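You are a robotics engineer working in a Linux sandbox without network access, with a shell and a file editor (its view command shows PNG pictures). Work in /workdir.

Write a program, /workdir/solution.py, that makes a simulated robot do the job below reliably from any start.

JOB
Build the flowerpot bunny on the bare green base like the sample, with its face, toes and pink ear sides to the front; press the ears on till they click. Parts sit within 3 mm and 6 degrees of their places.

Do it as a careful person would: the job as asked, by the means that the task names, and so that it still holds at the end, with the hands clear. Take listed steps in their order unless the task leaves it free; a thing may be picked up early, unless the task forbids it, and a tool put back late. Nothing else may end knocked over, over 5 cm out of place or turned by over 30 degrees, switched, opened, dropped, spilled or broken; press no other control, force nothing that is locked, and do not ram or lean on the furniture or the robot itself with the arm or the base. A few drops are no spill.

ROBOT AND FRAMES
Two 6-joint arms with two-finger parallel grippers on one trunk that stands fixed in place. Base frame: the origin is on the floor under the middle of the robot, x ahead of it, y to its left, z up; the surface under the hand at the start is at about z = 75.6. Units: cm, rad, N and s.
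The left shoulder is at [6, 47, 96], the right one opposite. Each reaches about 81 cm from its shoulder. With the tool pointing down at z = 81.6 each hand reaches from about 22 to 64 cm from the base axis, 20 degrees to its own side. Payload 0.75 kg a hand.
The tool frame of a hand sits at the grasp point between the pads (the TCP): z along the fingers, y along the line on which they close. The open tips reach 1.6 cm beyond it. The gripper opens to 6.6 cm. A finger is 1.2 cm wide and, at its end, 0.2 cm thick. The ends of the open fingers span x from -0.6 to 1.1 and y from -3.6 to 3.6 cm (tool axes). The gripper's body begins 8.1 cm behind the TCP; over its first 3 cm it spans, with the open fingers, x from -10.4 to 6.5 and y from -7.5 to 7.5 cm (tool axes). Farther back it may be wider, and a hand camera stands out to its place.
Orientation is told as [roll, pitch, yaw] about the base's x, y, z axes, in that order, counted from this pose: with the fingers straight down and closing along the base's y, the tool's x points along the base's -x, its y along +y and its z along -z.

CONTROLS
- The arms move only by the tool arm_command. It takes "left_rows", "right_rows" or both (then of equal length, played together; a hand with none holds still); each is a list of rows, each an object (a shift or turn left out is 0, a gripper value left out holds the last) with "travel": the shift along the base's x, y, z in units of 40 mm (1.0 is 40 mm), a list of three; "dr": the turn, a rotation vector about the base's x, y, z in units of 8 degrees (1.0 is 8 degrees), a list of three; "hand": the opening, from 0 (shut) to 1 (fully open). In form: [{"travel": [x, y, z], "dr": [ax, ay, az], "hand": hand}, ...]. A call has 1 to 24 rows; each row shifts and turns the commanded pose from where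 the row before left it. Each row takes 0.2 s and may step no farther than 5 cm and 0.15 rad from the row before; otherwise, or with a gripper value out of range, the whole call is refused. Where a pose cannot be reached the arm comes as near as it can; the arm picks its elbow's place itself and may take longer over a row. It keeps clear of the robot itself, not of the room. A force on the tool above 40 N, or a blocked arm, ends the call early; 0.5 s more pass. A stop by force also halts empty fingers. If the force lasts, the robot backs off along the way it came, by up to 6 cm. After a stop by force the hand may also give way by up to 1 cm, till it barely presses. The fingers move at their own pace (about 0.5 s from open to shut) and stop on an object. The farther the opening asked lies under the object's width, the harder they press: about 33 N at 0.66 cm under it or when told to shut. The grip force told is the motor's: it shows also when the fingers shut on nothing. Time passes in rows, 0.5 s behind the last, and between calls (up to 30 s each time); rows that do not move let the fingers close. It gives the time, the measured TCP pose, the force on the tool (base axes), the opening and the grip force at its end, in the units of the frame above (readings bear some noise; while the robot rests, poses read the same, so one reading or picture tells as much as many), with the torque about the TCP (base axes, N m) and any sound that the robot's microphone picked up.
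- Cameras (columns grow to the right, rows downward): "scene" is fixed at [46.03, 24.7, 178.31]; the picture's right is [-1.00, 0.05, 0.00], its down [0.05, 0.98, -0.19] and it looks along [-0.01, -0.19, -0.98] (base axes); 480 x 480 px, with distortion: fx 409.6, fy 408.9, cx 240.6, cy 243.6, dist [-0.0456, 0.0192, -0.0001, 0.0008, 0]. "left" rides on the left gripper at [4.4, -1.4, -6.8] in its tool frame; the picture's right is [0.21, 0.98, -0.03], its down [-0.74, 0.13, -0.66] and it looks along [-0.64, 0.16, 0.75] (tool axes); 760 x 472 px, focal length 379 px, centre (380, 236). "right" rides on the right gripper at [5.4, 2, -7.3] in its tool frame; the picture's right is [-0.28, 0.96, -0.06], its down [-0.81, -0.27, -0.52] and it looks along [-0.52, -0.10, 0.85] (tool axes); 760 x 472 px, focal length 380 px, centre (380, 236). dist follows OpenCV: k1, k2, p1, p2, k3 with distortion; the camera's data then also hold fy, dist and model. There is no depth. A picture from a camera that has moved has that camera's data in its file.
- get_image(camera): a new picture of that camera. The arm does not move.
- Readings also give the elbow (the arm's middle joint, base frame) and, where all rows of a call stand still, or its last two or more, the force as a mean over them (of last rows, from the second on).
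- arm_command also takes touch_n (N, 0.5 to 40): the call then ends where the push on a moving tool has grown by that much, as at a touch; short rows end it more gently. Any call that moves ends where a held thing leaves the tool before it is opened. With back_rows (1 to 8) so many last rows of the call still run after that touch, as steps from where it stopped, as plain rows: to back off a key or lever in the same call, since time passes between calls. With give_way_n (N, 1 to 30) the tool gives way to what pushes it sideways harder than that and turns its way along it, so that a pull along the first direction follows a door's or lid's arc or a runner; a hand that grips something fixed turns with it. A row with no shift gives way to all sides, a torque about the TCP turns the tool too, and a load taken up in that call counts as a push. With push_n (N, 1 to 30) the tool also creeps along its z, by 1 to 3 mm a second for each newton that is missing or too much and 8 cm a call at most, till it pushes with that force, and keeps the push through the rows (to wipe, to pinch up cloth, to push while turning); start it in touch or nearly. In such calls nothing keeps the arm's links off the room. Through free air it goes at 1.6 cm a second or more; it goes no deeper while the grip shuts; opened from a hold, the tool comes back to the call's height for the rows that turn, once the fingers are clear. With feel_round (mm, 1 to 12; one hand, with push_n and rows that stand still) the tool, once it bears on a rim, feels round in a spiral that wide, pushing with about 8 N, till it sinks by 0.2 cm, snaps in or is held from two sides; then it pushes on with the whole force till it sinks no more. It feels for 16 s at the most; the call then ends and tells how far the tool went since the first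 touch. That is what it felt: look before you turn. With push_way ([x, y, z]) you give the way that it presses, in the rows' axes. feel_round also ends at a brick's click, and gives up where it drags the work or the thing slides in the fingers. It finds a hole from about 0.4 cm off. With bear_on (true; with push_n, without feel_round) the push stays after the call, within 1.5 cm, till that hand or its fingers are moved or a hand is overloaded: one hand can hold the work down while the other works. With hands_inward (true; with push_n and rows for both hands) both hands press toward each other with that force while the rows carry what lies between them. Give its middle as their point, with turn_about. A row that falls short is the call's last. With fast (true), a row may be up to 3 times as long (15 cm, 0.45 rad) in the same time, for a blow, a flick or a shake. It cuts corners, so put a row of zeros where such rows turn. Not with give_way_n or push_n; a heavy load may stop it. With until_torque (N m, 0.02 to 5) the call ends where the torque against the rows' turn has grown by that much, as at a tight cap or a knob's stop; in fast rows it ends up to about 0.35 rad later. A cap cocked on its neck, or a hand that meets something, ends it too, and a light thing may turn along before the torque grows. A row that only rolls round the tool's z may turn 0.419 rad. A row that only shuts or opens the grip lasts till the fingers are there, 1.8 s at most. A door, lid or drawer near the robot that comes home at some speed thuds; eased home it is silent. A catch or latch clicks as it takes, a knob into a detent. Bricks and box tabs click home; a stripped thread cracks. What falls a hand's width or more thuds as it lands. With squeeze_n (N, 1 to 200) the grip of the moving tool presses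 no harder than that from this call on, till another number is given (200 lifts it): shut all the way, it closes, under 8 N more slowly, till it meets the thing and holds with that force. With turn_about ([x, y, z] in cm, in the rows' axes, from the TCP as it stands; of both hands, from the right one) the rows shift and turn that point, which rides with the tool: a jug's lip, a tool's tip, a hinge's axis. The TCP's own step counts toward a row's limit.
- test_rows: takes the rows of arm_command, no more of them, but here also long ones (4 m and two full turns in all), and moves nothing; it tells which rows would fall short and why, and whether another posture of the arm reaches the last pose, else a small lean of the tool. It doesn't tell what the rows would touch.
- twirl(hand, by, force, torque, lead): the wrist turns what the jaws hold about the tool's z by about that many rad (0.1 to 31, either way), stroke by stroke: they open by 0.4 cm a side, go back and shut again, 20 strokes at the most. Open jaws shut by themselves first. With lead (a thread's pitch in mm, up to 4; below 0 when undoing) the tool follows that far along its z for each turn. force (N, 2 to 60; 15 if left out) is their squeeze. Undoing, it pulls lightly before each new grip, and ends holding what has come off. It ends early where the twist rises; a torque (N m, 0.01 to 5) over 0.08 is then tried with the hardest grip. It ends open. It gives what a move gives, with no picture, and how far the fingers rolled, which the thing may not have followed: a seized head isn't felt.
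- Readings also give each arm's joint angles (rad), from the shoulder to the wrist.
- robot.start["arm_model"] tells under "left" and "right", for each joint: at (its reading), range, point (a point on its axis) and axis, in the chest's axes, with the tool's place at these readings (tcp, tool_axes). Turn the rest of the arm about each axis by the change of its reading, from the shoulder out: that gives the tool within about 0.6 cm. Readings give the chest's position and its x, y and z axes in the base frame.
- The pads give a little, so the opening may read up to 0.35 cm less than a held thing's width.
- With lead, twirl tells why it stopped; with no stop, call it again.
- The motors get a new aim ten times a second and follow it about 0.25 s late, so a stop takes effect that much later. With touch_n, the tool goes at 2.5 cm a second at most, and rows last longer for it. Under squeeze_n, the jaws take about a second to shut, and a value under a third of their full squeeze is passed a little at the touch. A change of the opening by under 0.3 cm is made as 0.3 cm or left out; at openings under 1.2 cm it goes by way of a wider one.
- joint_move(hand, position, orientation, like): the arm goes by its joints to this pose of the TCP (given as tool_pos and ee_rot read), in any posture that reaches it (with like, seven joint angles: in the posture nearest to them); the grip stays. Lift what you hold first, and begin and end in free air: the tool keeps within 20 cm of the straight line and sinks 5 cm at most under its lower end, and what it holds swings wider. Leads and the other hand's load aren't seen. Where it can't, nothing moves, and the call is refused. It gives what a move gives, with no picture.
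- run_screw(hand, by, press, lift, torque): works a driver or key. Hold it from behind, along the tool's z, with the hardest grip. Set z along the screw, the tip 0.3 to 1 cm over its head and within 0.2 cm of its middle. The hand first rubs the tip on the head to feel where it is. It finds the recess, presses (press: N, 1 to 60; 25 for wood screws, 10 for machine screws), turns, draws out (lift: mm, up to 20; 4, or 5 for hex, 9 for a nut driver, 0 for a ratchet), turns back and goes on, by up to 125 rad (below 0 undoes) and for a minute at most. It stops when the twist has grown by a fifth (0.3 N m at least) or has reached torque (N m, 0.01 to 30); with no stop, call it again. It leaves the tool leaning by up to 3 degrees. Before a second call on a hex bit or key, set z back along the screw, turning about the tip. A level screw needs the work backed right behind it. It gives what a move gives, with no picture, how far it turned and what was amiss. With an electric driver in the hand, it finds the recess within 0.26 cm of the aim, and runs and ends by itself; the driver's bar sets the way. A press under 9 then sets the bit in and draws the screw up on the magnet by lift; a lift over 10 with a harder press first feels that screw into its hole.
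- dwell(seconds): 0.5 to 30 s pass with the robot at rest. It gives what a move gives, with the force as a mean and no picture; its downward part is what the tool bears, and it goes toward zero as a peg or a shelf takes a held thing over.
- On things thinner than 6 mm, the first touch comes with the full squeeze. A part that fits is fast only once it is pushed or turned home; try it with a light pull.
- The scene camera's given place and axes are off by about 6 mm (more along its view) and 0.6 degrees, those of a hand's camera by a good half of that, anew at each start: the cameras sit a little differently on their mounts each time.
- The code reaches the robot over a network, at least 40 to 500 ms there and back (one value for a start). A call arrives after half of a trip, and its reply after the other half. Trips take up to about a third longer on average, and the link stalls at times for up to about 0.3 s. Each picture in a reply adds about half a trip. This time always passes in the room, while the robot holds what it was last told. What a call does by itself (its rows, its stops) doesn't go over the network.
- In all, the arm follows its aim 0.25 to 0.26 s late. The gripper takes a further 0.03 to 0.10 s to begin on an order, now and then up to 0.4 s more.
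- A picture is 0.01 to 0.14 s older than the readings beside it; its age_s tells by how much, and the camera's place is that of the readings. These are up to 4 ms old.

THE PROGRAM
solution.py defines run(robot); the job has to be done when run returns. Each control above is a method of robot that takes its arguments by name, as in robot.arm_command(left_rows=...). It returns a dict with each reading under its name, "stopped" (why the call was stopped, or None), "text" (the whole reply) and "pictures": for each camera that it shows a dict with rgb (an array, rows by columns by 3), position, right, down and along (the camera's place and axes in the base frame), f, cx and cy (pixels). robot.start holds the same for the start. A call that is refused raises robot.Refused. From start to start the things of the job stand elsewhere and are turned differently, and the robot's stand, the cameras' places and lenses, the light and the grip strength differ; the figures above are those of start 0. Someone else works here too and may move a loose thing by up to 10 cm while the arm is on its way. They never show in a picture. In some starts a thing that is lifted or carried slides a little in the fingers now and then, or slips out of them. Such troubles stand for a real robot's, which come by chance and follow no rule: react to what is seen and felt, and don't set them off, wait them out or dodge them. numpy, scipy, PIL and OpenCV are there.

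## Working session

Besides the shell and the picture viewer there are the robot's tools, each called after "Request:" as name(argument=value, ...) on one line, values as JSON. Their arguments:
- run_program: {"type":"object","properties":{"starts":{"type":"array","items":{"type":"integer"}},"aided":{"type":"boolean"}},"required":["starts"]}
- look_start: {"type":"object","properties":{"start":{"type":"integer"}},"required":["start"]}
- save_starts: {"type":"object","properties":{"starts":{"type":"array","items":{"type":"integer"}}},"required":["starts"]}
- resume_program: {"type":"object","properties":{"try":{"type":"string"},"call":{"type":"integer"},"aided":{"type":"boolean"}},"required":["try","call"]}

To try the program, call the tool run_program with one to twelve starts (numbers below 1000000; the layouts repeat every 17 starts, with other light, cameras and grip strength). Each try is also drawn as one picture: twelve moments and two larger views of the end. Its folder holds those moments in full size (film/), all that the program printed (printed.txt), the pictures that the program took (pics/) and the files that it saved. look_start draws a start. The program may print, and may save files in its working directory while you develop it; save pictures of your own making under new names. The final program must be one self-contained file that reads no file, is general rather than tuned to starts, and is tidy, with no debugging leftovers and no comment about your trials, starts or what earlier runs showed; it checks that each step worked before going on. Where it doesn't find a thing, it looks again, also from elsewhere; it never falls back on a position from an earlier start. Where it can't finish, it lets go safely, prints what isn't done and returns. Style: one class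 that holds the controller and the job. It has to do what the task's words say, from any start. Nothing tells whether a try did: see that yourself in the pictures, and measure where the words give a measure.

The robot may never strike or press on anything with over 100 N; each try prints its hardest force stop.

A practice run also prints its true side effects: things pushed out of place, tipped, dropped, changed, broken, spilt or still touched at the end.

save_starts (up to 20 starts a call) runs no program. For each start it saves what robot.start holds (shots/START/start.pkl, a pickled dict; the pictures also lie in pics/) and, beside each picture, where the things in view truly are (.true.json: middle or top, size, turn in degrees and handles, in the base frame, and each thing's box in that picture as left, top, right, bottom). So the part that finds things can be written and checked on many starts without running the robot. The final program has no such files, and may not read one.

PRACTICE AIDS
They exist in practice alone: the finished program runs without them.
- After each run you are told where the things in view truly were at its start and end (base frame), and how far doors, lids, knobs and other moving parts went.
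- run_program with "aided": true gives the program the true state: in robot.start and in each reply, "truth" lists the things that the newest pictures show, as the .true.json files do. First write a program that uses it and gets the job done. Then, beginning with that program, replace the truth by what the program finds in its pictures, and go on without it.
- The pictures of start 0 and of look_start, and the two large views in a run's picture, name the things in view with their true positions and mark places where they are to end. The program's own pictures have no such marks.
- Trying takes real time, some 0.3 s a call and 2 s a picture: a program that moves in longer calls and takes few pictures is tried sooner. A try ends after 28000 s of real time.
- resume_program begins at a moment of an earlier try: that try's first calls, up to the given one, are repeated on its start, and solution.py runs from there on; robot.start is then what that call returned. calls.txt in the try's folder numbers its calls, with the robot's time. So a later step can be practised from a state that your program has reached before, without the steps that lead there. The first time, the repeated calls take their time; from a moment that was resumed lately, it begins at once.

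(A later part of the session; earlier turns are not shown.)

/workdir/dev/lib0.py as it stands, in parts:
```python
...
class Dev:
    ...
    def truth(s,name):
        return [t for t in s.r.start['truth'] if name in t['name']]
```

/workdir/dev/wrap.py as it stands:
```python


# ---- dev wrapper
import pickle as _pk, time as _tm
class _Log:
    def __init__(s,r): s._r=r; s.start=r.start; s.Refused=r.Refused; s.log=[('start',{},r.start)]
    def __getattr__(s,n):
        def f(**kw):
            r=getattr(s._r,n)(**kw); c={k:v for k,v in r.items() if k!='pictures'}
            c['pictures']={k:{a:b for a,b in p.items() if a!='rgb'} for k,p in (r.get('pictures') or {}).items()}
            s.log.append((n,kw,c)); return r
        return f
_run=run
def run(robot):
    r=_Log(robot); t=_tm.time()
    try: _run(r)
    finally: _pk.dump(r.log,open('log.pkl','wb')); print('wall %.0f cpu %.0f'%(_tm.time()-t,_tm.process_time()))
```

View /workdir/v/a.png

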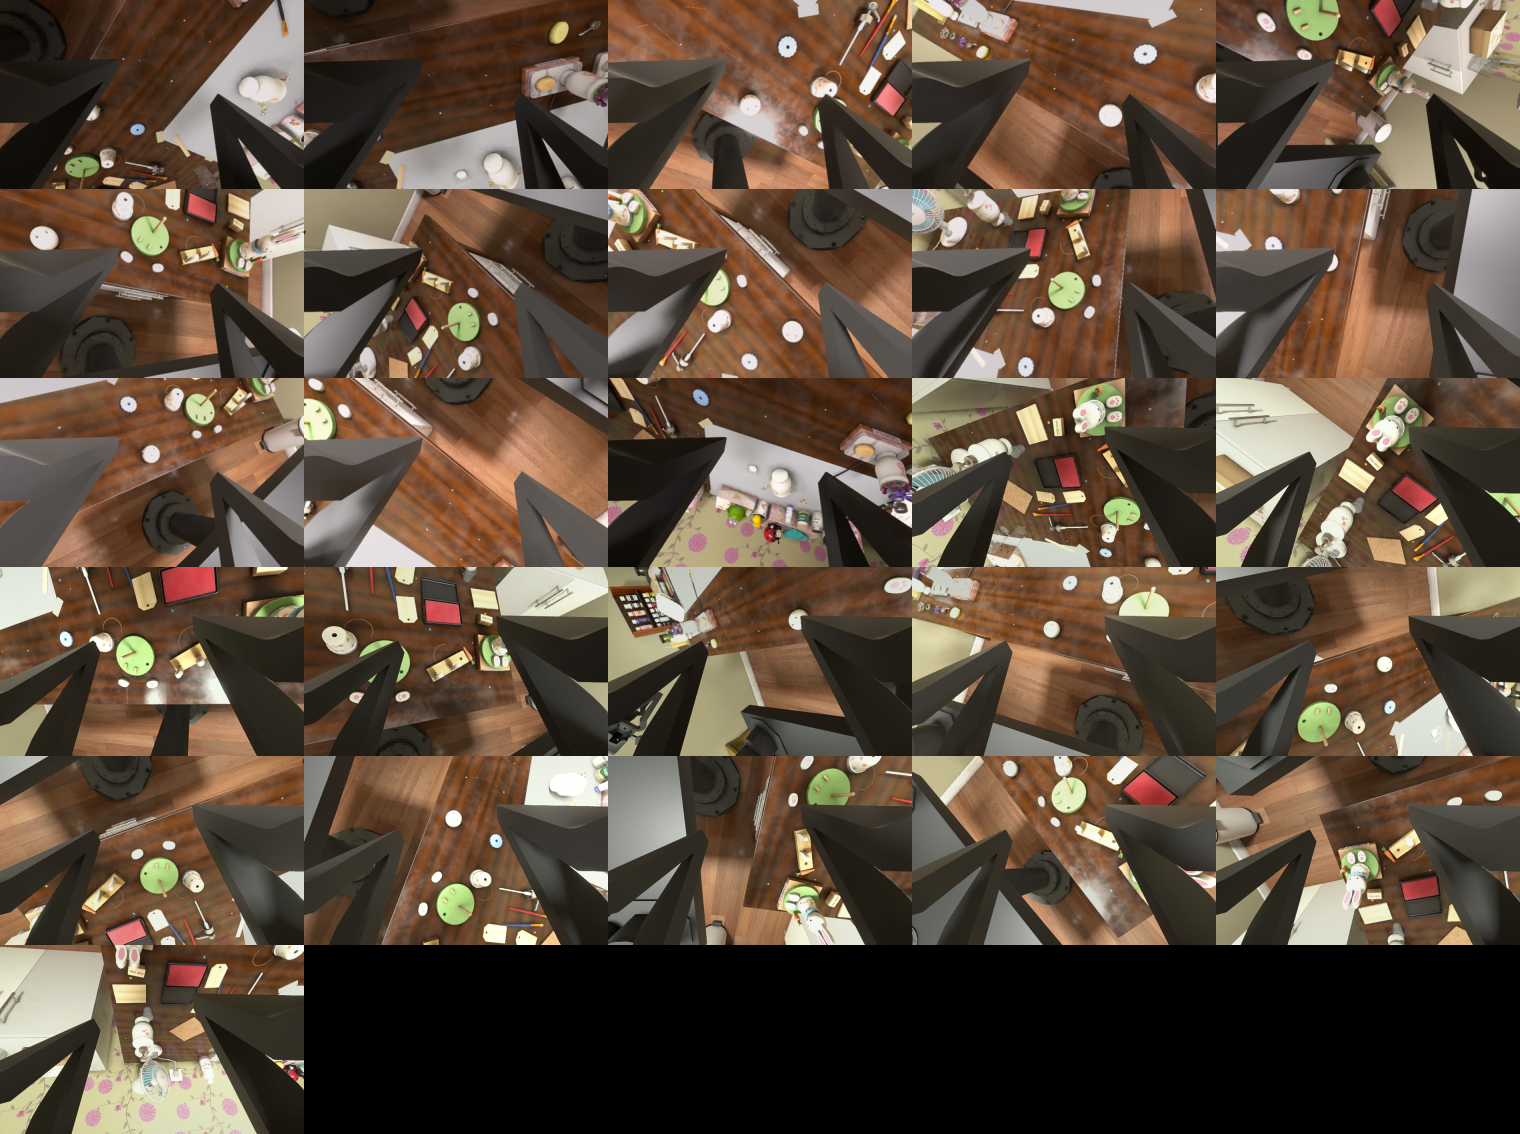

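Request:
run_program(starts=[102,103,104,105,107,108,109,110,111,112,113,114], aided=true)

```text
start 102: the program ran to its end; ended at 97 s after 58 calls; force stops 0; side effects: none; picture: runs/015_start102/film.png
truly, at the start (base frame, cm): green plaster base middle [48.6, 1.1, 80.1], turned -101.0 degrees; wooden bunny paw middle [42.0, 29.0, 76.3], turned 95.0 degrees; wooden bunny paw middle [31.8, -24.7, 76.3], turned -180.0 degrees; flowered clay pot middle [36.8, -0.1, 78.0], turned -89.0 degrees; blue pleated ruff middle [54.7, 17.4, 76.0], turned 77.0 degrees; wooden bunny head middle [43.1, 19.7, 77.8], turned -172.0 degrees; wooden carrot ornament middle [47.2, -11.0, 76.2], turned 110.0 degrees; wooden bunny ear middle [39.2, -6.8, 79.8], turned -100.0 degrees; wooden bunny ear middle [37.0, -10.1, 79.8], turned 121.0 degrees; drying peg holder middle [38.1, -10.7, 76.6], turned -92.0 degrees; sample flowerpot bunny middle [44.6, -31.5, 84.9], turned -89.0 degrees; rubber stamp middle [54.5, -27.9, 76.9], turned -90.0 degrees; wooden gift tag middle [60.6, -7.3, 75.7], turned -2.0 degrees; ink pad middle [61.9, -17.4, 76.4], turned -120.0 degrees
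truly, at the end (base frame, cm): green plaster base middle [48.6, 1.1, 80.1], turned -101.0 degrees; wooden bunny paw middle [42.0, 29.0, 76.3], turned 95.0 degrees; wooden bunny paw middle [31.8, -24.7, 76.3], turned -180.0 degrees; flowered clay pot middle [36.8, -0.1, 78.0], turned -89.0 degrees; blue pleated ruff middle [54.7, 17.4, 76.0], turned 77.0 degrees; wooden bunny head middle [43.1, 19.7, 77.8], turned -172.0 degrees; wooden carrot ornament middle [47.2, -11.0, 76.2], turned 110.0 degrees; wooden bunny ear middle [39.2, -6.8, 79.8], turned -100.0 degrees; wooden bunny ear middle [37.0, -10.1, 79.8], turned 121.0 degrees; sample flowerpot bunny middle [44.6, -31.5, 84.9], turned -89.0 degrees; rubber stamp middle [54.5, -27.9, 76.9], turned -90.0 degrees; soap pump plunger middle [78.7, -32.5, 93.6], slid to -0.0 (shut 0.0, open 1.2); wooden plaque middle [65.8, -34.6, 75.9], turned -79.0 degrees; soap pump middle [79.6, -32.8, 84.5], turned -112.0 degrees; ink pad middle [61.9, -17.4, 76.4], turned -120.0 degrees; measuring cup middle [73.0, -30.1, 77.8], turned -97.0 degrees
truly, parts that move: soap pump plunger slides from 0 (shut) to 12 (open) mm: -0 at the start, -0 to -0 on the way, -0 at the end; ink pad lid turns from 0 (shut) to 180 (open) degrees: 180 at the start, 180 to 180 on the way, 180 at the end
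wall 76 cpu 1

start 103: the program ran to its end; ended at 97 s after 58 calls; force stops 0; side effects: none; picture: runs/015_start103/film.png
truly, at the start (base frame, cm): green plaster base middle [54.4, 1.7, 79.9], turned -99.0 degrees; wooden bunny paw middle [45.8, 11.7, 75.9], turned -82.0 degrees; wooden bunny paw middle [50.7, 20.5, 75.9], turned 127.0 degrees; flowered clay pot middle [63.2, 12.1, 77.7], turned -63.0 degrees; blue pleated ruff middle [59.2, 27.8, 75.6], turned -30.0 degrees; wooden bunny head middle [40.8, -1.6, 77.5], turned -141.0 degrees; wooden carrot ornament middle [58.9, -11.7, 75.8], turned 86.0 degrees; wooden bunny ear middle [50.0, -9.1, 79.6], turned 29.0 degrees; wooden bunny ear middle [48.7, -13.7, 79.6], turned -169.0 degrees; drying peg holder middle [49.6, -14.2, 76.3], turned -105.0 degrees; sample flowerpot bunny middle [52.7, -32.1, 84.8], turned -91.0 degrees; rubber stamp middle [63.9, -29.0, 77.5], turned -89.0 degrees; ink pad middle [68.2, -18.0, 76.0], turned -96.0 degrees; wooden gift tag middle [69.6, -7.6, 75.3], turned -1.0 degrees
truly, at the end (base frame, cm): green plaster base middle [54.4, 1.7, 79.9], turned -99.0 degrees; wooden bunny paw middle [45.8, 11.7, 75.9], turned -82.0 degrees; wooden bunny paw middle [50.7, 20.5, 75.9], turned 127.0 degrees; flowered clay pot middle [63.2, 12.1, 77.7], turned -63.0 degrees; blue pleated ruff middle [59.2, 27.8, 75.6], turned -30.0 degrees; wooden bunny head middle [40.8, -1.6, 77.5], turned -141.0 degrees; wooden carrot ornament middle [58.9, -11.7, 75.8], turned 86.0 degrees; wooden bunny ear middle [50.0, -9.1, 79.6], turned 29.0 degrees; wooden bunny ear middle [48.7, -13.7, 79.6], turned -169.0 degrees; sample flowerpot bunny middle [52.7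, -32.1, 84.8], turned -91.0 degrees; rubber stamp middle [63.9, -29.0, 77.5], turned -89.0 degrees; drying peg holder middle [49.6, -14.2, 76.3], turned -105.0 degrees
truly, parts that move: soap pump plunger slides from 0 (shut) to 12 (open) mm: -0 at the start, -0 to -0 on the way, -0 at the end; ink pad lid turns from 0 (shut) to 180 (open) degrees: 180 at the start, 180 to 180 on the way, 180 at the end
wall 73 cpu 1

start 104: the program ran to its end; ended at 90 s after 58 calls; force stops 0; side effects: none; picture: runs/015_start104/film.png
truly, at the start (base frame, cm): green plaster base middle [47.4, 1.7, 81.1], turned -108.0 degrees; wooden bunny paw middle [45.3, 14.2, 77.2], turned -131.0 degrees; wooden bunny paw middle [33.2, -6.7, 77.2], turned 171.0 degrees; flowered clay pot middle [44.9, 22.4, 79.0], turned 62.0 degrees; blue pleated ruff middle [37.8, 10.3, 76.9], turned -15.0 degrees; wooden bunny head middle [54.9, 17.2, 78.8], turned 139.0 degrees; wooden carrot ornament middle [47.4, -9.8, 77.1], turned 172.0 degrees; wooden bunny ear middle [41.9, -8.7, 80.8], turned -3.0 degrees; wooden bunny ear middle [38.8, -14.4, 80.8], turned 91.0 degrees; sample flowerpot bunny middle [42.4, -28.6, 86.0], turned -103.0 degrees; drying peg holder middle [39.4, -13.1, 77.6], turned -113.0 degrees; wooden gift tag middle [61.2, -1.3, 76.6], turned -45.0 degrees; ink pad middle [54.1, -13.1, 77.3], turned -103.0 degrees; rubber stamp middle [53.2, -27.5, 77.8], turned -92.0 degrees
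truly, at the end (base frame, cm): green plaster base middle [47.4, 1.7, 81.1], turned -108.0 degrees; wooden bunny paw middle [45.3, 14.2, 77.2], turned -131.0 degrees; wooden bunny paw middle [33.2, -6.7, 77.2], turned 171.0 degrees; flowered clay pot middle [44.9, 22.4, 79.0], turned 62.0 degrees; blue pleated ruff middle [37.8, 10.3, 76.9], turned -15.0 degrees; wooden bunny head middle [54.9, 17.2, 78.8], turned 139.0 degrees; wooden carrot ornament middle [47.4, -9.8, 77.1], turned 172.0 degrees; wooden bunny ear middle [41.9, -8.7, 80.8], turned -3.0 degrees; wooden bunny ear middle [38.8, -14.4, 80.8], turned 91.0 degrees; sample flowerpot bunny middle [42.4, -28.6, 86.0], turned -103.0 degrees; rubber stamp middle [53.2, -27.5, 77.8], turned -92.0 degrees; wooden plaque middle [63.4, -31.5, 76.8], turned -140.0 degrees; soap pump plunger middle [79.6, -30.6, 94.5], slid to -0.0 (shut 0.0, open 1.2); soap pump middle [80.4, -30.9, 85.3], turned -113.0 degrees; drying peg holder middle [39.4, -13.1, 77.6], turned -113.0 degrees; ink pad middle [54.1, -13.1, 77.3], turned -103.0 degrees
truly, parts that move: soap pump plunger slides from 0 (shut) to 12 (open) mm: -0 at the start, -0 to -0 on the way, -0 at the end; ink pad lid turns from 0 (shut) to 180 (open) degrees: 180 at the start, 180 to 180 on the way, 180 at the end
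wall 72 cpu 1

start 105: the program ran to its end; ended at 98 s after 58 calls; force stops 0; side effects: none; picture: runs/015_start105/film.png
truly, at the start (base frame, cm): green plaster base middle [46.1, -5.3, 81.4], turned -79.0 degrees; wooden bunny paw middle [41.8, -16.6, 77.3], turned 36.0 degrees; wooden bunny paw middle [58.1, 21.1, 77.3], turned -42.0 degrees; flowered clay pot middle [42.7, 13.3, 79.2], turned -62.0 degrees; blue pleated ruff middle [45.9, 23.8, 77.1], turned -148.0 degrees; wooden bunny head middle [52.7, 4.6, 79.0], turned -47.0 degrees; wooden carrot ornament middle [49.8, -17.0, 77.3], turned -88.0 degrees; wooden bunny ear middle [35.0, -8.6, 81.1], turned 45.0 degrees; wooden bunny ear middle [35.0, -16.9, 81.1], turned -64.0 degrees; drying peg holder middle [35.1, -14.3, 77.8], turned -97.0 degrees; sample flowerpot bunny middle [45.8, -36.5, 86.4], turned -94.0 degrees; wooden gift tag middle [60.8, -11.8, 76.8], turned -2.0 degrees; ink pad middle [60.4, -21.9, 77.4], turned -85.0 degrees; rubber stamp middle [56.3, -33.3, 77.8], turned -93.0 degrees; ink pad lid middle [67.6, -21.2, 76.9], turned to 180.0 degrees (shut 0.0, open 180.0); small paintbrush middle [69.2, -9.2, 77.0], turned -3.0 degrees
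truly, at the end (base frame, cm): green plaster base middle [46.1, -5.3, 81.4], turned -79.0 degrees; wooden bunny paw middle [41.8, -16.6, 77.3], turned 36.0 degrees; wooden bunny paw middle [58.1, 21.1, 77.3], turned -42.0 degrees; flowered clay pot middle [42.7, 13.3, 79.2], turned -62.0 degrees; blue pleated ruff middle [45.9, 23.8, 77.1], turned -148.0 degrees; wooden bunny head middle [52.7, 4.6, 79.0], turned -47.0 degrees; wooden carrot ornament middle [49.8, -17.0, 77.3], turned -88.0 degrees; wooden bunny ear middle [35.0, -8.6, 81.1], turned 45.0 degrees; wooden bunny ear middle [35.0, -16.9, 81.1], turned -64.0 degrees; sample flowerpot bunny middle [45.8, -36.5, 86.4], turned -94.0 degrees; rubber stamp middle [56.3, -33.3, 77.8], turned -93.0 degrees; soap pump plunger middle [79.1, -37.0, 94.7], slid to -0.0 (shut 0.0, open 1.2); wooden plaque middle [65.0, -40.0, 77.0], turned -94.0 degrees; ink pad middle [60.4, -21.9, 77.4], turned -85.0 degrees; soap pump middle [79.9, -37.3, 85.5], turned -112.0 degrees; drying peg holder middle [35.1, -14.3, 77.8], turned -97.0 degrees
truly, parts that move: ink pad lid turns from 0 (shut) to 180 (open) degrees: 180 at the start, 180 to 180 on the way, 180 at the end; soap pump plunger slides from 0 (shut) to 12 (open) mm: -0 at the start, -0 to -0 on the way, -0 at the end
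wall 84 cpu 1

start 107: the program ran to its end; ended at 94 s after 58 calls; force stops 0; side effects: none; picture: runs/015_start107/film.png
truly, at the start (base frame, cm): green plaster base middle [54.1, -4.7, 79.8], turned -100.0 degrees; wooden bunny paw middle [37.8, -22.0, 75.9], turned -48.0 degrees; wooden bunny paw middle [57.4, -20.6, 75.9], turned -113.0 degrees; flowered clay pot middle [62.8, 9.1, 77.7], turned -5.0 degrees; blue pleated ruff middle [49.1, 7.3, 75.7], turned 52.0 degrees; wooden bunny head middle [60.8, 15.8, 77.5], turned -66.0 degrees; wooden carrot ornament middle [39.4, -7.4, 75.9], turned -103.0 degrees; wooden bunny ear middle [42.6, -14.6, 79.5], turned -30.0 degrees; wooden bunny ear middle [43.8, -21.6, 79.5], turned 52.0 degrees; drying peg holder middle [43.8, -19.9, 76.3], turned -87.0 degrees; sample flowerpot bunny middle [53.0, -37.0, 84.5], turned -110.0 degrees; rubber stamp middle [63.3, -33.5, 76.6], turned -95.0 degrees; ink pad middle [65.7, -23.3, 76.1], turned -99.0 degrees
truly, at the end (base frame, cm): green plaster base middle [54.1, -4.7, 79.8], turned -100.0 degrees; wooden bunny paw middle [37.8, -22.0, 75.9], turned -48.0 degrees; wooden bunny paw middle [57.4, -20.6, 75.9], turned -113.0 degrees; flowered clay pot middle [62.8, 9.1, 77.7], turned -5.0 degrees; blue pleated ruff middle [49.1, 7.3, 75.7], turned 52.0 degrees; wooden bunny head middle [60.8, 15.8, 77.5], turned -66.0 degrees; wooden carrot ornament middle [39.4, -7.4, 75.9], turned -103.0 degrees; wooden bunny ear middle [42.6, -14.6, 79.5], turned -30.0 degrees; wooden bunny ear middle [43.8, -21.6, 79.5], turned 52.0 degrees; sample flowerpot bunny middle [53.0, -37.0, 84.5], turned -110.0 degrees; rubber stamp middle [63.3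, -33.5, 76.6], turned -95.0 degrees; drying peg holder middle [43.8, -19.9, 76.3], turned -87.0 degrees; wooden plaque middle [70.6, -41.3, 75.6], turned -96.0 degrees; ink pad middle [65.7, -23.3, 76.1], turned -99.0 degrees; soap pump plunger middle [84.9, -38.9, 93.3], slid to -0.0 (shut 0.0, open 1.2)
truly, parts that move: soap pump plunger slides from 0 (shut) to 12 (open) mm: -0 at the start, -0 to -0 on the way, -0 at the end; ink pad lid turns from 0 (shut) to 180 (open) degrees: 180 at the start, 180 to 180 on the way, 180 at the end
wall 77 cpu 1

start 108: the program ran to its end; ended at 95 s after 58 calls; force stops 0; side effects: none; picture: runs/015_start108/film.png
truly, at the start (base frame, cm): green plaster base middle [44.7, -12.1, 79.9], turned 11.0 degrees; wooden bunny paw middle [40.0, -23.9, 75.8], turned -103.0 degrees; wooden bunny paw middle [54.9, 9.6, 75.8], turned 155.0 degrees; flowered clay pot middle [39.2, 5.7, 77.7], turned 62.0 degrees; blue pleated ruff middle [47.8, 10.9, 75.5], turned 179.0 degrees; wooden bunny head middle [47.3, 3.5, 77.5], turned -126.0 degrees; wooden carrot ornament middle [47.5, -25.4, 75.8], turned 11.0 degrees; wooden bunny ear middle [33.2, -20.1, 79.6], turned -17.0 degrees; wooden bunny ear middle [34.2, -25.3, 79.6], turned -101.0 degrees; drying peg holder middle [34.4, -24.2, 76.2], turned -92.0 degrees; sample flowerpot bunny middle [41.3, -44.2, 85.0], turned -97.0 degrees; ink pad middle [55.9, -31.6, 75.9], turned -102.0 degrees; rubber stamp middle [52.2, -42.6, 76.4], turned -108.0 degrees; wooden gift tag middle [56.6, -16.4, 75.2], turned 18.0 degrees
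truly, at the end (base frame, cm): green plaster base middle [44.7, -12.1, 79.9], turned 11.0 degrees; wooden bunny paw middle [40.0, -23.9, 75.8], turned -103.0 degrees; wooden bunny paw middle [54.9, 9.6, 75.8], turned 155.0 degrees; flowered clay pot middle [39.2, 5.7, 77.7], turned 62.0 degrees; blue pleated ruff middle [47.8, 10.9, 75.5], turned 179.0 degrees; wooden bunny head middle [47.3, 3.5, 77.5], turned -126.0 degrees; wooden carrot ornament middle [47.5, -25.4, 75.8], turned 11.0 degrees; wooden bunny ear middle [33.2, -20.1, 79.6], turned -17.0 degrees; wooden bunny ear middle [34.2, -25.3, 79.6], turned -101.0 degrees; sample flowerpot bunny middle [41.3, -44.2, 85.0], turned -97.0 degrees; rubber stamp middle [52.2, -42.6, 76.4], turned -108.0 degrees; soap pump plunger middle [74.3, -48.0, 93.1], slid to -0.0 (shut 0.0, open 1.2); ink pad middle [55.9, -31.6, 75.9], turned -102.0 degrees; soap pump middle [75.2, -48.4, 84.0], turned -117.0 degrees; drying peg holder middle [34.4, -24.2, 76.2], turned -92.0 degrees; wooden plaque middle [60.0, -49.8, 75.5], turned -99.0 degrees
truly, parts that move: soap pump plunger slides from 0 (shut) to 12 (open) mm: -0 at the start, -0 to -0 on the way, -0 at the end; ink pad lid turns from 0 (shut) to 180 (open) degrees: 180 at the start, 180 to 180 on the way, 180 at the end
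wall 79 cpu 1

start 109: the program ran to its end; ended at 97 s after 58 calls; force stops 0; side effects: none; picture: runs/015_start109/film.png
truly, at the start (base frame, cm): green plaster base middle [53.9, -12.9, 79.9], turned -103.0 degrees; wooden bunny paw middle [40.4, -25.0, 75.9], turned -171.0 degrees; wooden bunny paw middle [43.3, 8.9, 75.9], turned 149.0 degrees; flowered clay pot middle [44.6, -0.1, 77.7], turned -125.0 degrees; blue pleated ruff middle [49.6, 11.3, 75.6], turned 96.0 degrees; wooden bunny head middle [60.7, -4.9, 77.6], turned -70.0 degrees; wooden carrot ornament middle [43.4, -17.9, 75.9], turned 166.0 degrees; wooden bunny ear middle [45.8, -27.7, 79.6], turned -177.0 degrees; wooden bunny ear middle [47.1, -31.0, 79.6], turned -45.0 degrees; drying peg holder middle [45.9, -30.5, 76.3], turned -92.0 degrees; sample flowerpot bunny middle [48.2, -47.6, 84.9], turned -99.0 degrees; ink pad middle [60.2, -32.9, 76.1], turned -120.0 degrees; wooden gift tag middle [67.1, -23.9, 75.4], turned -2.0 degrees; rubber stamp middle [59.5, -47.2, 76.6], turned -63.0 degrees; ink pad lid middle [66.9, -36.8, 75.5], turned to 180.0 degrees (shut 0.0, open 180.0)
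truly, at the end (base frame, cm): green plaster base middle [53.9, -12.9, 79.9], turned -103.0 degrees; wooden bunny paw middle [40.4, -25.0, 75.9], turned -171.0 degrees; wooden bunny paw middle [43.3, 8.9, 75.9], turned 149.0 degrees; flowered clay pot middle [44.6, -0.1, 77.7], turned -125.0 degrees; blue pleated ruff middle [49.6, 11.3, 75.6], turned 96.0 degrees; wooden bunny head middle [60.7, -4.9, 77.6], turned -70.0 degrees; wooden carrot ornament middle [43.4, -17.9, 75.9], turned 166.0 degrees; wooden bunny ear middle [45.8, -27.7, 79.6], turned -177.0 degrees; wooden bunny ear middle [47.1, -31.0, 79.6], turned -45.0 degrees; sample flowerpot bunny middle [48.2, -47.6, 84.9], turned -99.0 degrees; drying peg holder middle [45.9, -30.5, 76.3], turned -92.0 degrees; rubber stamp middle [59.5, -47.2, 76.6], turned -63.0 degrees; ink pad middle [60.2, -32.9, 76.1], turned -120.0 degrees; ink pad lid middle [66.9, -36.8, 75.5], turned to 180.0 degrees (shut 0.0, open 180.0); wooden plaque middle [69.3, -51.1, 75.6], turned -97.0 degrees; wooden gift tag middle [67.1, -23.9, 75.4], turned -2.0 degrees
truly, parts that move: ink pad lid turns from 0 (shut) to 180 (open) degrees: 180 at the start, 180 to 180 on the way, 180 at the end; soap pump plunger slides from 0 (shut) to 12 (open) mm: -0 at the start, -0 to -0 on the way, -0 at the end
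wall 78 cpu 1

start 110: the program ran to its end; ended at 95 s after 58 calls; force stops 0; side effects: none; picture: runs/015_start110/film.png
truly, at the start (base frame, cm): green plaster base middle [46.2, 5.1, 80.9], turned -87.0 degrees; wooden bunny paw middle [32.0, 30.6, 76.9], turned -70.0 degrees; wooden bunny paw middle [44.4, -8.0, 76.9], turned -129.0 degrees; flowered clay pot middle [42.4, 15.1, 78.7], turned -13.0 degrees; blue pleated ruff middle [35.0, 2.1, 76.7], turned -52.0 degrees; wooden bunny head middle [35.0, 10.4, 78.5], turned 127.0 degrees; wooden carrot ornament middle [33.1, -8.8, 76.9], turned 13.0 degrees; wooden bunny ear middle [38.3, -9.5, 80.6], turned -16.0 degrees; wooden bunny ear middle [39.0, -13.9, 80.6], turned -123.0 degrees; drying peg holder middle [39.9, -13.2, 77.3], turned -82.0 degrees; wooden gift tag middle [57.8, 0.9, 76.4], turned -24.0 degrees; sample flowerpot bunny middle [49.4, -28.3, 85.7], turned -85.0 degrees; soap pump middle [64.7, 13.4, 77.7], turned 97.0 degrees
truly, at the end (base frame, cm): green plaster base middle [46.2, 5.1, 80.9], turned -87.0 degrees; wooden bunny paw middle [32.0, 30.6, 76.9], turned -70.0 degrees; wooden bunny paw middle [44.4, -8.0, 76.9], turned -129.0 degrees; flowered clay pot middle [42.4, 15.1, 78.7], turned -13.0 degrees; blue pleated ruff middle [35.0, 2.1, 76.7], turned -52.0 degrees; wooden bunny head middle [35.0, 10.4, 78.5], turned 127.0 degrees; wooden carrot ornament middle [33.1, -8.8, 76.9], turned 13.0 degrees; wooden bunny ear middle [38.3, -9.5, 80.6], turned -16.0 degrees; wooden bunny ear middle [39.0, -13.9, 80.6], turned -123.0 degrees; sample flowerpot bunny middle [49.4, -28.3, 85.7], turned -85.0 degrees; rubber stamp middle [59.8,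 -23.4, 77.6], turned -119.0 degrees; drying peg holder middle [39.9, -13.2, 77.3], turned -82.0 degrees; wooden plaque middle [71.2, -28.2, 76.6], turned 98.0 degrees
truly, parts that move: soap pump plunger slides from 0 (shut) to 12 (open) mm: -0 at the start, -0 to -0 on the way, -0 at the end; ink pad lid turns from 0 (shut) to 180 (open) degrees: 180 at the start, 180 to 180 on the way, 180 at the end
wall 80 cpu 1

start 111: the program ran to its end; ended at 101 s after 58 calls; force stops 0; side effects: none; picture: runs/015_start111/film.png
truly, at the start (base frame, cm): green plaster base middle [48.0, -4.0, 80.6], turned -89.0 degrees; wooden bunny paw middle [42.1, 21.5, 76.8], turned 105.0 degrees; wooden bunny paw middle [35.6, 14.0, 76.8], turned 114.0 degrees; flowered clay pot middle [55.9, 13.6, 78.5], turned 95.0 degrees; blue pleated ruff middle [48.8, 5.9, 76.5], turned 179.0 degrees; wooden bunny head middle [36.2, 5.1, 78.3], turned 71.0 degrees; wooden carrot ornament middle [36.4, -12.7, 76.7], turned 122.0 degrees; wooden bunny ear middle [47.2, -15.5, 80.3], turned -71.0 degrees; wooden bunny ear middle [46.4, -19.8, 80.3], turned -36.0 degrees; drying peg holder middle [45.7, -20.1, 77.2], turned -95.0 degrees; sample flowerpot bunny middle [53.7, -36.0, 85.3], turned -90.0 degrees
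truly, at the end (base frame, cm): green plaster base middle [48.0, -4.0, 80.6], turned -89.0 degrees; wooden bunny paw middle [42.1, 21.5, 76.8], turned 105.0 degrees; wooden bunny paw middle [35.6, 14.0, 76.8], turned 114.0 degrees; flowered clay pot middle [55.9, 13.6, 78.5], turned 95.0 degrees; blue pleated ruff middle [48.8, 5.9, 76.5], turned 179.0 degrees; wooden bunny head middle [36.2, 5.1, 78.3], turned 71.0 degrees; wooden carrot ornament middle [36.4, -12.7, 76.7], turned 122.0 degrees; wooden bunny ear middle [47.2, -15.5, 80.3], turned -71.0 degrees; wooden bunny ear middle [46.4, -19.8, 80.3], turned -36.0 degrees; sample flowerpot bunny middle [53.7, -36.0, 85.3], turned -90.0 degrees; drying peg holder middle [45.7, -20.1, 77.2], turned -95.0 degrees; rubber stamp middle [63.1, -31.3, 77.3], turned -89.0 degrees; wooden plaque middle [72.7, -35.7, 76.5], turned -82.0 degrees; ink pad middle [64.9, -17.9, 76.9], turned -82.0 degrees
truly, parts that move: soap pump plunger slides from 0 (shut) to 12 (open) mm: -0 at the start, -0 to -0 on the way, -0 at the end; ink pad lid turns from 0 (shut) to 180 (open) degrees: 180 at the start, 180 to 180 on the way, 180 at the end
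wall 82 cpu 1

start 112: the program ran to its end; ended at 92 s after 58 calls; force stops 0; side effects: none; picture: runs/015_start112/film.png
truly, at the start (base frame, cm): green plaster base middle [44.1, -14.0, 81.0], turned -174.0 degrees; wooden bunny paw middle [28.8, 9.5, 76.9], turned -143.0 degrees; wooden bunny paw middle [42.2, 22.5, 76.9], turned 39.0 degrees; flowered clay pot middle [43.9, 13.2, 78.8], turned 16.0 degrees; blue pleated ruff middle [33.9, 11.9, 76.7], turned 27.0 degrees; wooden bunny head middle [40.0, 0.1, 78.6], turned -129.0 degrees; wooden carrot ornament middle [33.4, -0.5, 76.9], turned -29.0 degrees; wooden bunny ear middle [33.1, -9.7, 80.7], turned -175.0 degrees; wooden bunny ear middle [35.2, -16.1, 80.7], turned -114.0 degrees; drying peg holder middle [34.2, -15.3, 77.3], turned -86.0 degrees; sample flowerpot bunny middle [43.4, -38.3, 86.0], turned -91.0 degrees; soap pump middle [60.5, 0.8, 77.7], turned 89.0 degrees; wooden gift tag middle [55.4, -13.3, 76.4], turned 2.0 degrees; ink pad middle [54.8, -23.8, 77.0], turned -93.0 degrees; rubber stamp middle [53.3, -34.2, 77.6], turned -89.0 degrees; soap pump plunger middle [69.7, 0.6, 77.7], slid to -0.0 (shut 0.0, open 1.2)
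truly, at the end (base frame, cm): green plaster base middle [44.1, -14.0, 81.0], turned -174.0 degrees; wooden bunny paw middle [28.8, 9.5, 76.9], turned -143.0 degrees; wooden bunny paw middle [42.2, 22.5, 76.9], turned 39.0 degrees; flowered clay pot middle [43.9, 13.2, 78.8], turned 16.0 degrees; blue pleated ruff middle [33.9, 11.9, 76.7], turned 27.0 degrees; wooden bunny head middle [40.0, 0.1, 78.6], turned -129.0 degrees; wooden carrot ornament middle [33.4, -0.5, 76.9], turned -29.0 degrees; wooden bunny ear middle [33.1, -9.7, 80.7], turned -175.0 degrees; wooden bunny ear middle [35.2, -16.1, 80.7], turned -114.0 degrees; sample flowerpot bunny middle [43.4, -38.3, 86.0], turned -91.0 degrees; rubber stamp middle [53.3, -34.2, 77.6], turned -89.0 degrees; soap pump plunger middle [75.3, -37.2, 94.3], slid to -0.0 (shut 0.0, open 1.2); wooden plaque middle [61.4, -41.2, 76.6], turned -90.0 degrees; soap pump middle [76.1, -37.4, 85.1], turned -108.0 degrees; ink pad middle [54.8, -23.8, 77.0], turned -93.0 degrees; measuring cup middle [69.3, -35.2, 78.4], turned -93.0 degrees
truly, parts that move: soap pump plunger slides from 0 (shut) to 12 (open) mm: -0 at the start, -0 to -0 on the way, -0 at the end; ink pad lid turns from 0 (shut) to 180 (open) degrees: 180 at the start, 180 to 180 on the way, 180 at the end
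wall 75 cpu 1

start 113: the program ran to its end; ended at 87 s after 58 calls; force stops 0; side effects: none; picture: runs/015_start113/film.png
truly, at the start (base frame, cm): green plaster base middle [50.4, 2.0, 79.9], turned -87.0 degrees; wooden bunny paw middle [38.3, 3.5, 75.8], turned -25.0 degrees; wooden bunny paw middle [55.8, 19.7, 75.8], turned -173.0 degrees; flowered clay pot middle [56.3, 13.3, 77.6], turned -63.0 degrees; blue pleated ruff middle [45.8, 36.5, 75.5], turned 178.0 degrees; wooden bunny head middle [41.9, 20.5, 77.4], turned 87.0 degrees; wooden carrot ornament middle [57.3, -16.7, 75.8], turned -13.0 degrees; wooden bunny ear middle [46.2, -11.5, 79.6], turned -64.0 degrees; wooden bunny ear middle [45.3, -14.6, 79.6], turned -157.0 degrees; drying peg holder middle [44.5, -15.8, 76.2], turned -96.0 degrees; sample flowerpot bunny middle [53.8, -29.4, 84.9], turned -82.0 degrees
truly, at the end (base frame, cm): green plaster base middle [50.4, 2.0, 79.9], turned -87.0 degrees; wooden bunny paw middle [38.3, 3.5, 75.8], turned -25.0 degrees; wooden bunny paw middle [55.8, 19.7, 75.8], turned -173.0 degrees; flowered clay pot middle [56.3, 13.3, 77.6], turned -63.0 degrees; blue pleated ruff middle [45.8, 36.5, 75.5], turned 178.0 degrees; wooden bunny head middle [41.9, 20.5, 77.4], turned 87.0 degrees; wooden carrot ornament middle [57.3, -16.7, 75.8], turned -13.0 degrees; wooden bunny ear middle [46.2, -11.5, 79.6], turned -64.0 degrees; wooden bunny ear middle [45.3, -14.6, 79.6], turned -157.0 degrees; sample flowerpot bunny middle [53.8, -29.4, 84.9], turned -82.0 degrees; rubber stamp middle [63.7, -24.2, 76.4], turned -67.0 degrees; drying peg holder middle [44.5, -15.8, 76.2], turned -96.0 degrees
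truly, parts that move: soap pump plunger slides from 0 (shut) to 12 (open) mm: -0 at the start, -0 to -0 on the way, -0 at the end; ink pad lid turns from 0 (shut) to 180 (open) degrees: 180 at the start, 180 to 180 on the way, 180 at the end
wall 76 cpu 1

start 114: the program ran to its end; ended at 92 s after 58 calls; force stops 0; side effects: none; picture: runs/015_start114/film.png
truly, at the start (base frame, cm): green plaster base middle [51.0, 12.2, 81.2], turned 89.0 degrees; wooden bunny paw middle [49.9, 31.8, 77.3], turned -90.0 degrees; wooden bunny paw middle [57.0, -5.2, 77.3], turned -3.0 degrees; flowered clay pot middle [38.2, 38.7, 79.1], turned 26.0 degrees; blue pleated ruff middle [43.4, 20.2, 77.0], turned -138.0 degrees; wooden bunny head middle [53.0, 23.7, 78.9], turned 24.0 degrees; wooden carrot ornament middle [45.1, -20.5, 77.2], turned 15.0 degrees; wooden bunny ear middle [42.5, -6.1, 80.9], turned -96.0 degrees; wooden bunny ear middle [45.8, -8.0, 80.9], turned 122.0 degrees; drying peg holder middle [45.5, -9.5, 77.7], turned -48.0 degrees; sample flowerpot bunny middle [56.0, -21.9, 86.1], turned -81.0 degrees; wooden gift tag middle [65.6, 5.3, 76.7], turned -173.0 degrees; rubber stamp middle [67.6, -15.7, 77.9], turned -79.0 degrees
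truly, at the end (base frame, cm): green plaster base middle [51.0, 12.2, 81.2], turned 89.0 degrees; wooden bunny paw middle [49.9, 31.8, 77.3], turned -90.0 degrees; wooden bunny paw middle [57.0, -5.2, 77.3], turned -3.0 degrees; flowered clay pot middle [38.2, 38.7, 79.1], turned 26.0 degrees; blue pleated ruff middle [43.4, 20.2, 77.0], turned -138.0 degrees; wooden bunny head middle [53.0, 23.7, 78.9], turned 24.0 degrees; wooden carrot ornament middle [45.1, -20.5, 77.2], turned 15.0 degrees; wooden bunny ear middle [42.5, -6.1, 80.9], turned -96.0 degrees; wooden bunny ear middle [45.8, -8.0, 80.9], turned 122.0 degrees; sample flowerpot bunny middle [56.0, -21.9, 86.1], turned -81.0 degrees; drying peg holder middle [45.5, -9.5, 77.7], turned -48.0 degrees
truly, parts that move: soap pump plunger slides from 0 (shut) to 12 (open) mm: -0 at the start, -0 to -0 on the way, -0 at the end; ink pad lid turns from 0 (shut) to 180 (open) degrees: 180 at the start, 180 to 180 on the way, 180 at the end
wall 79 cpu 1
```

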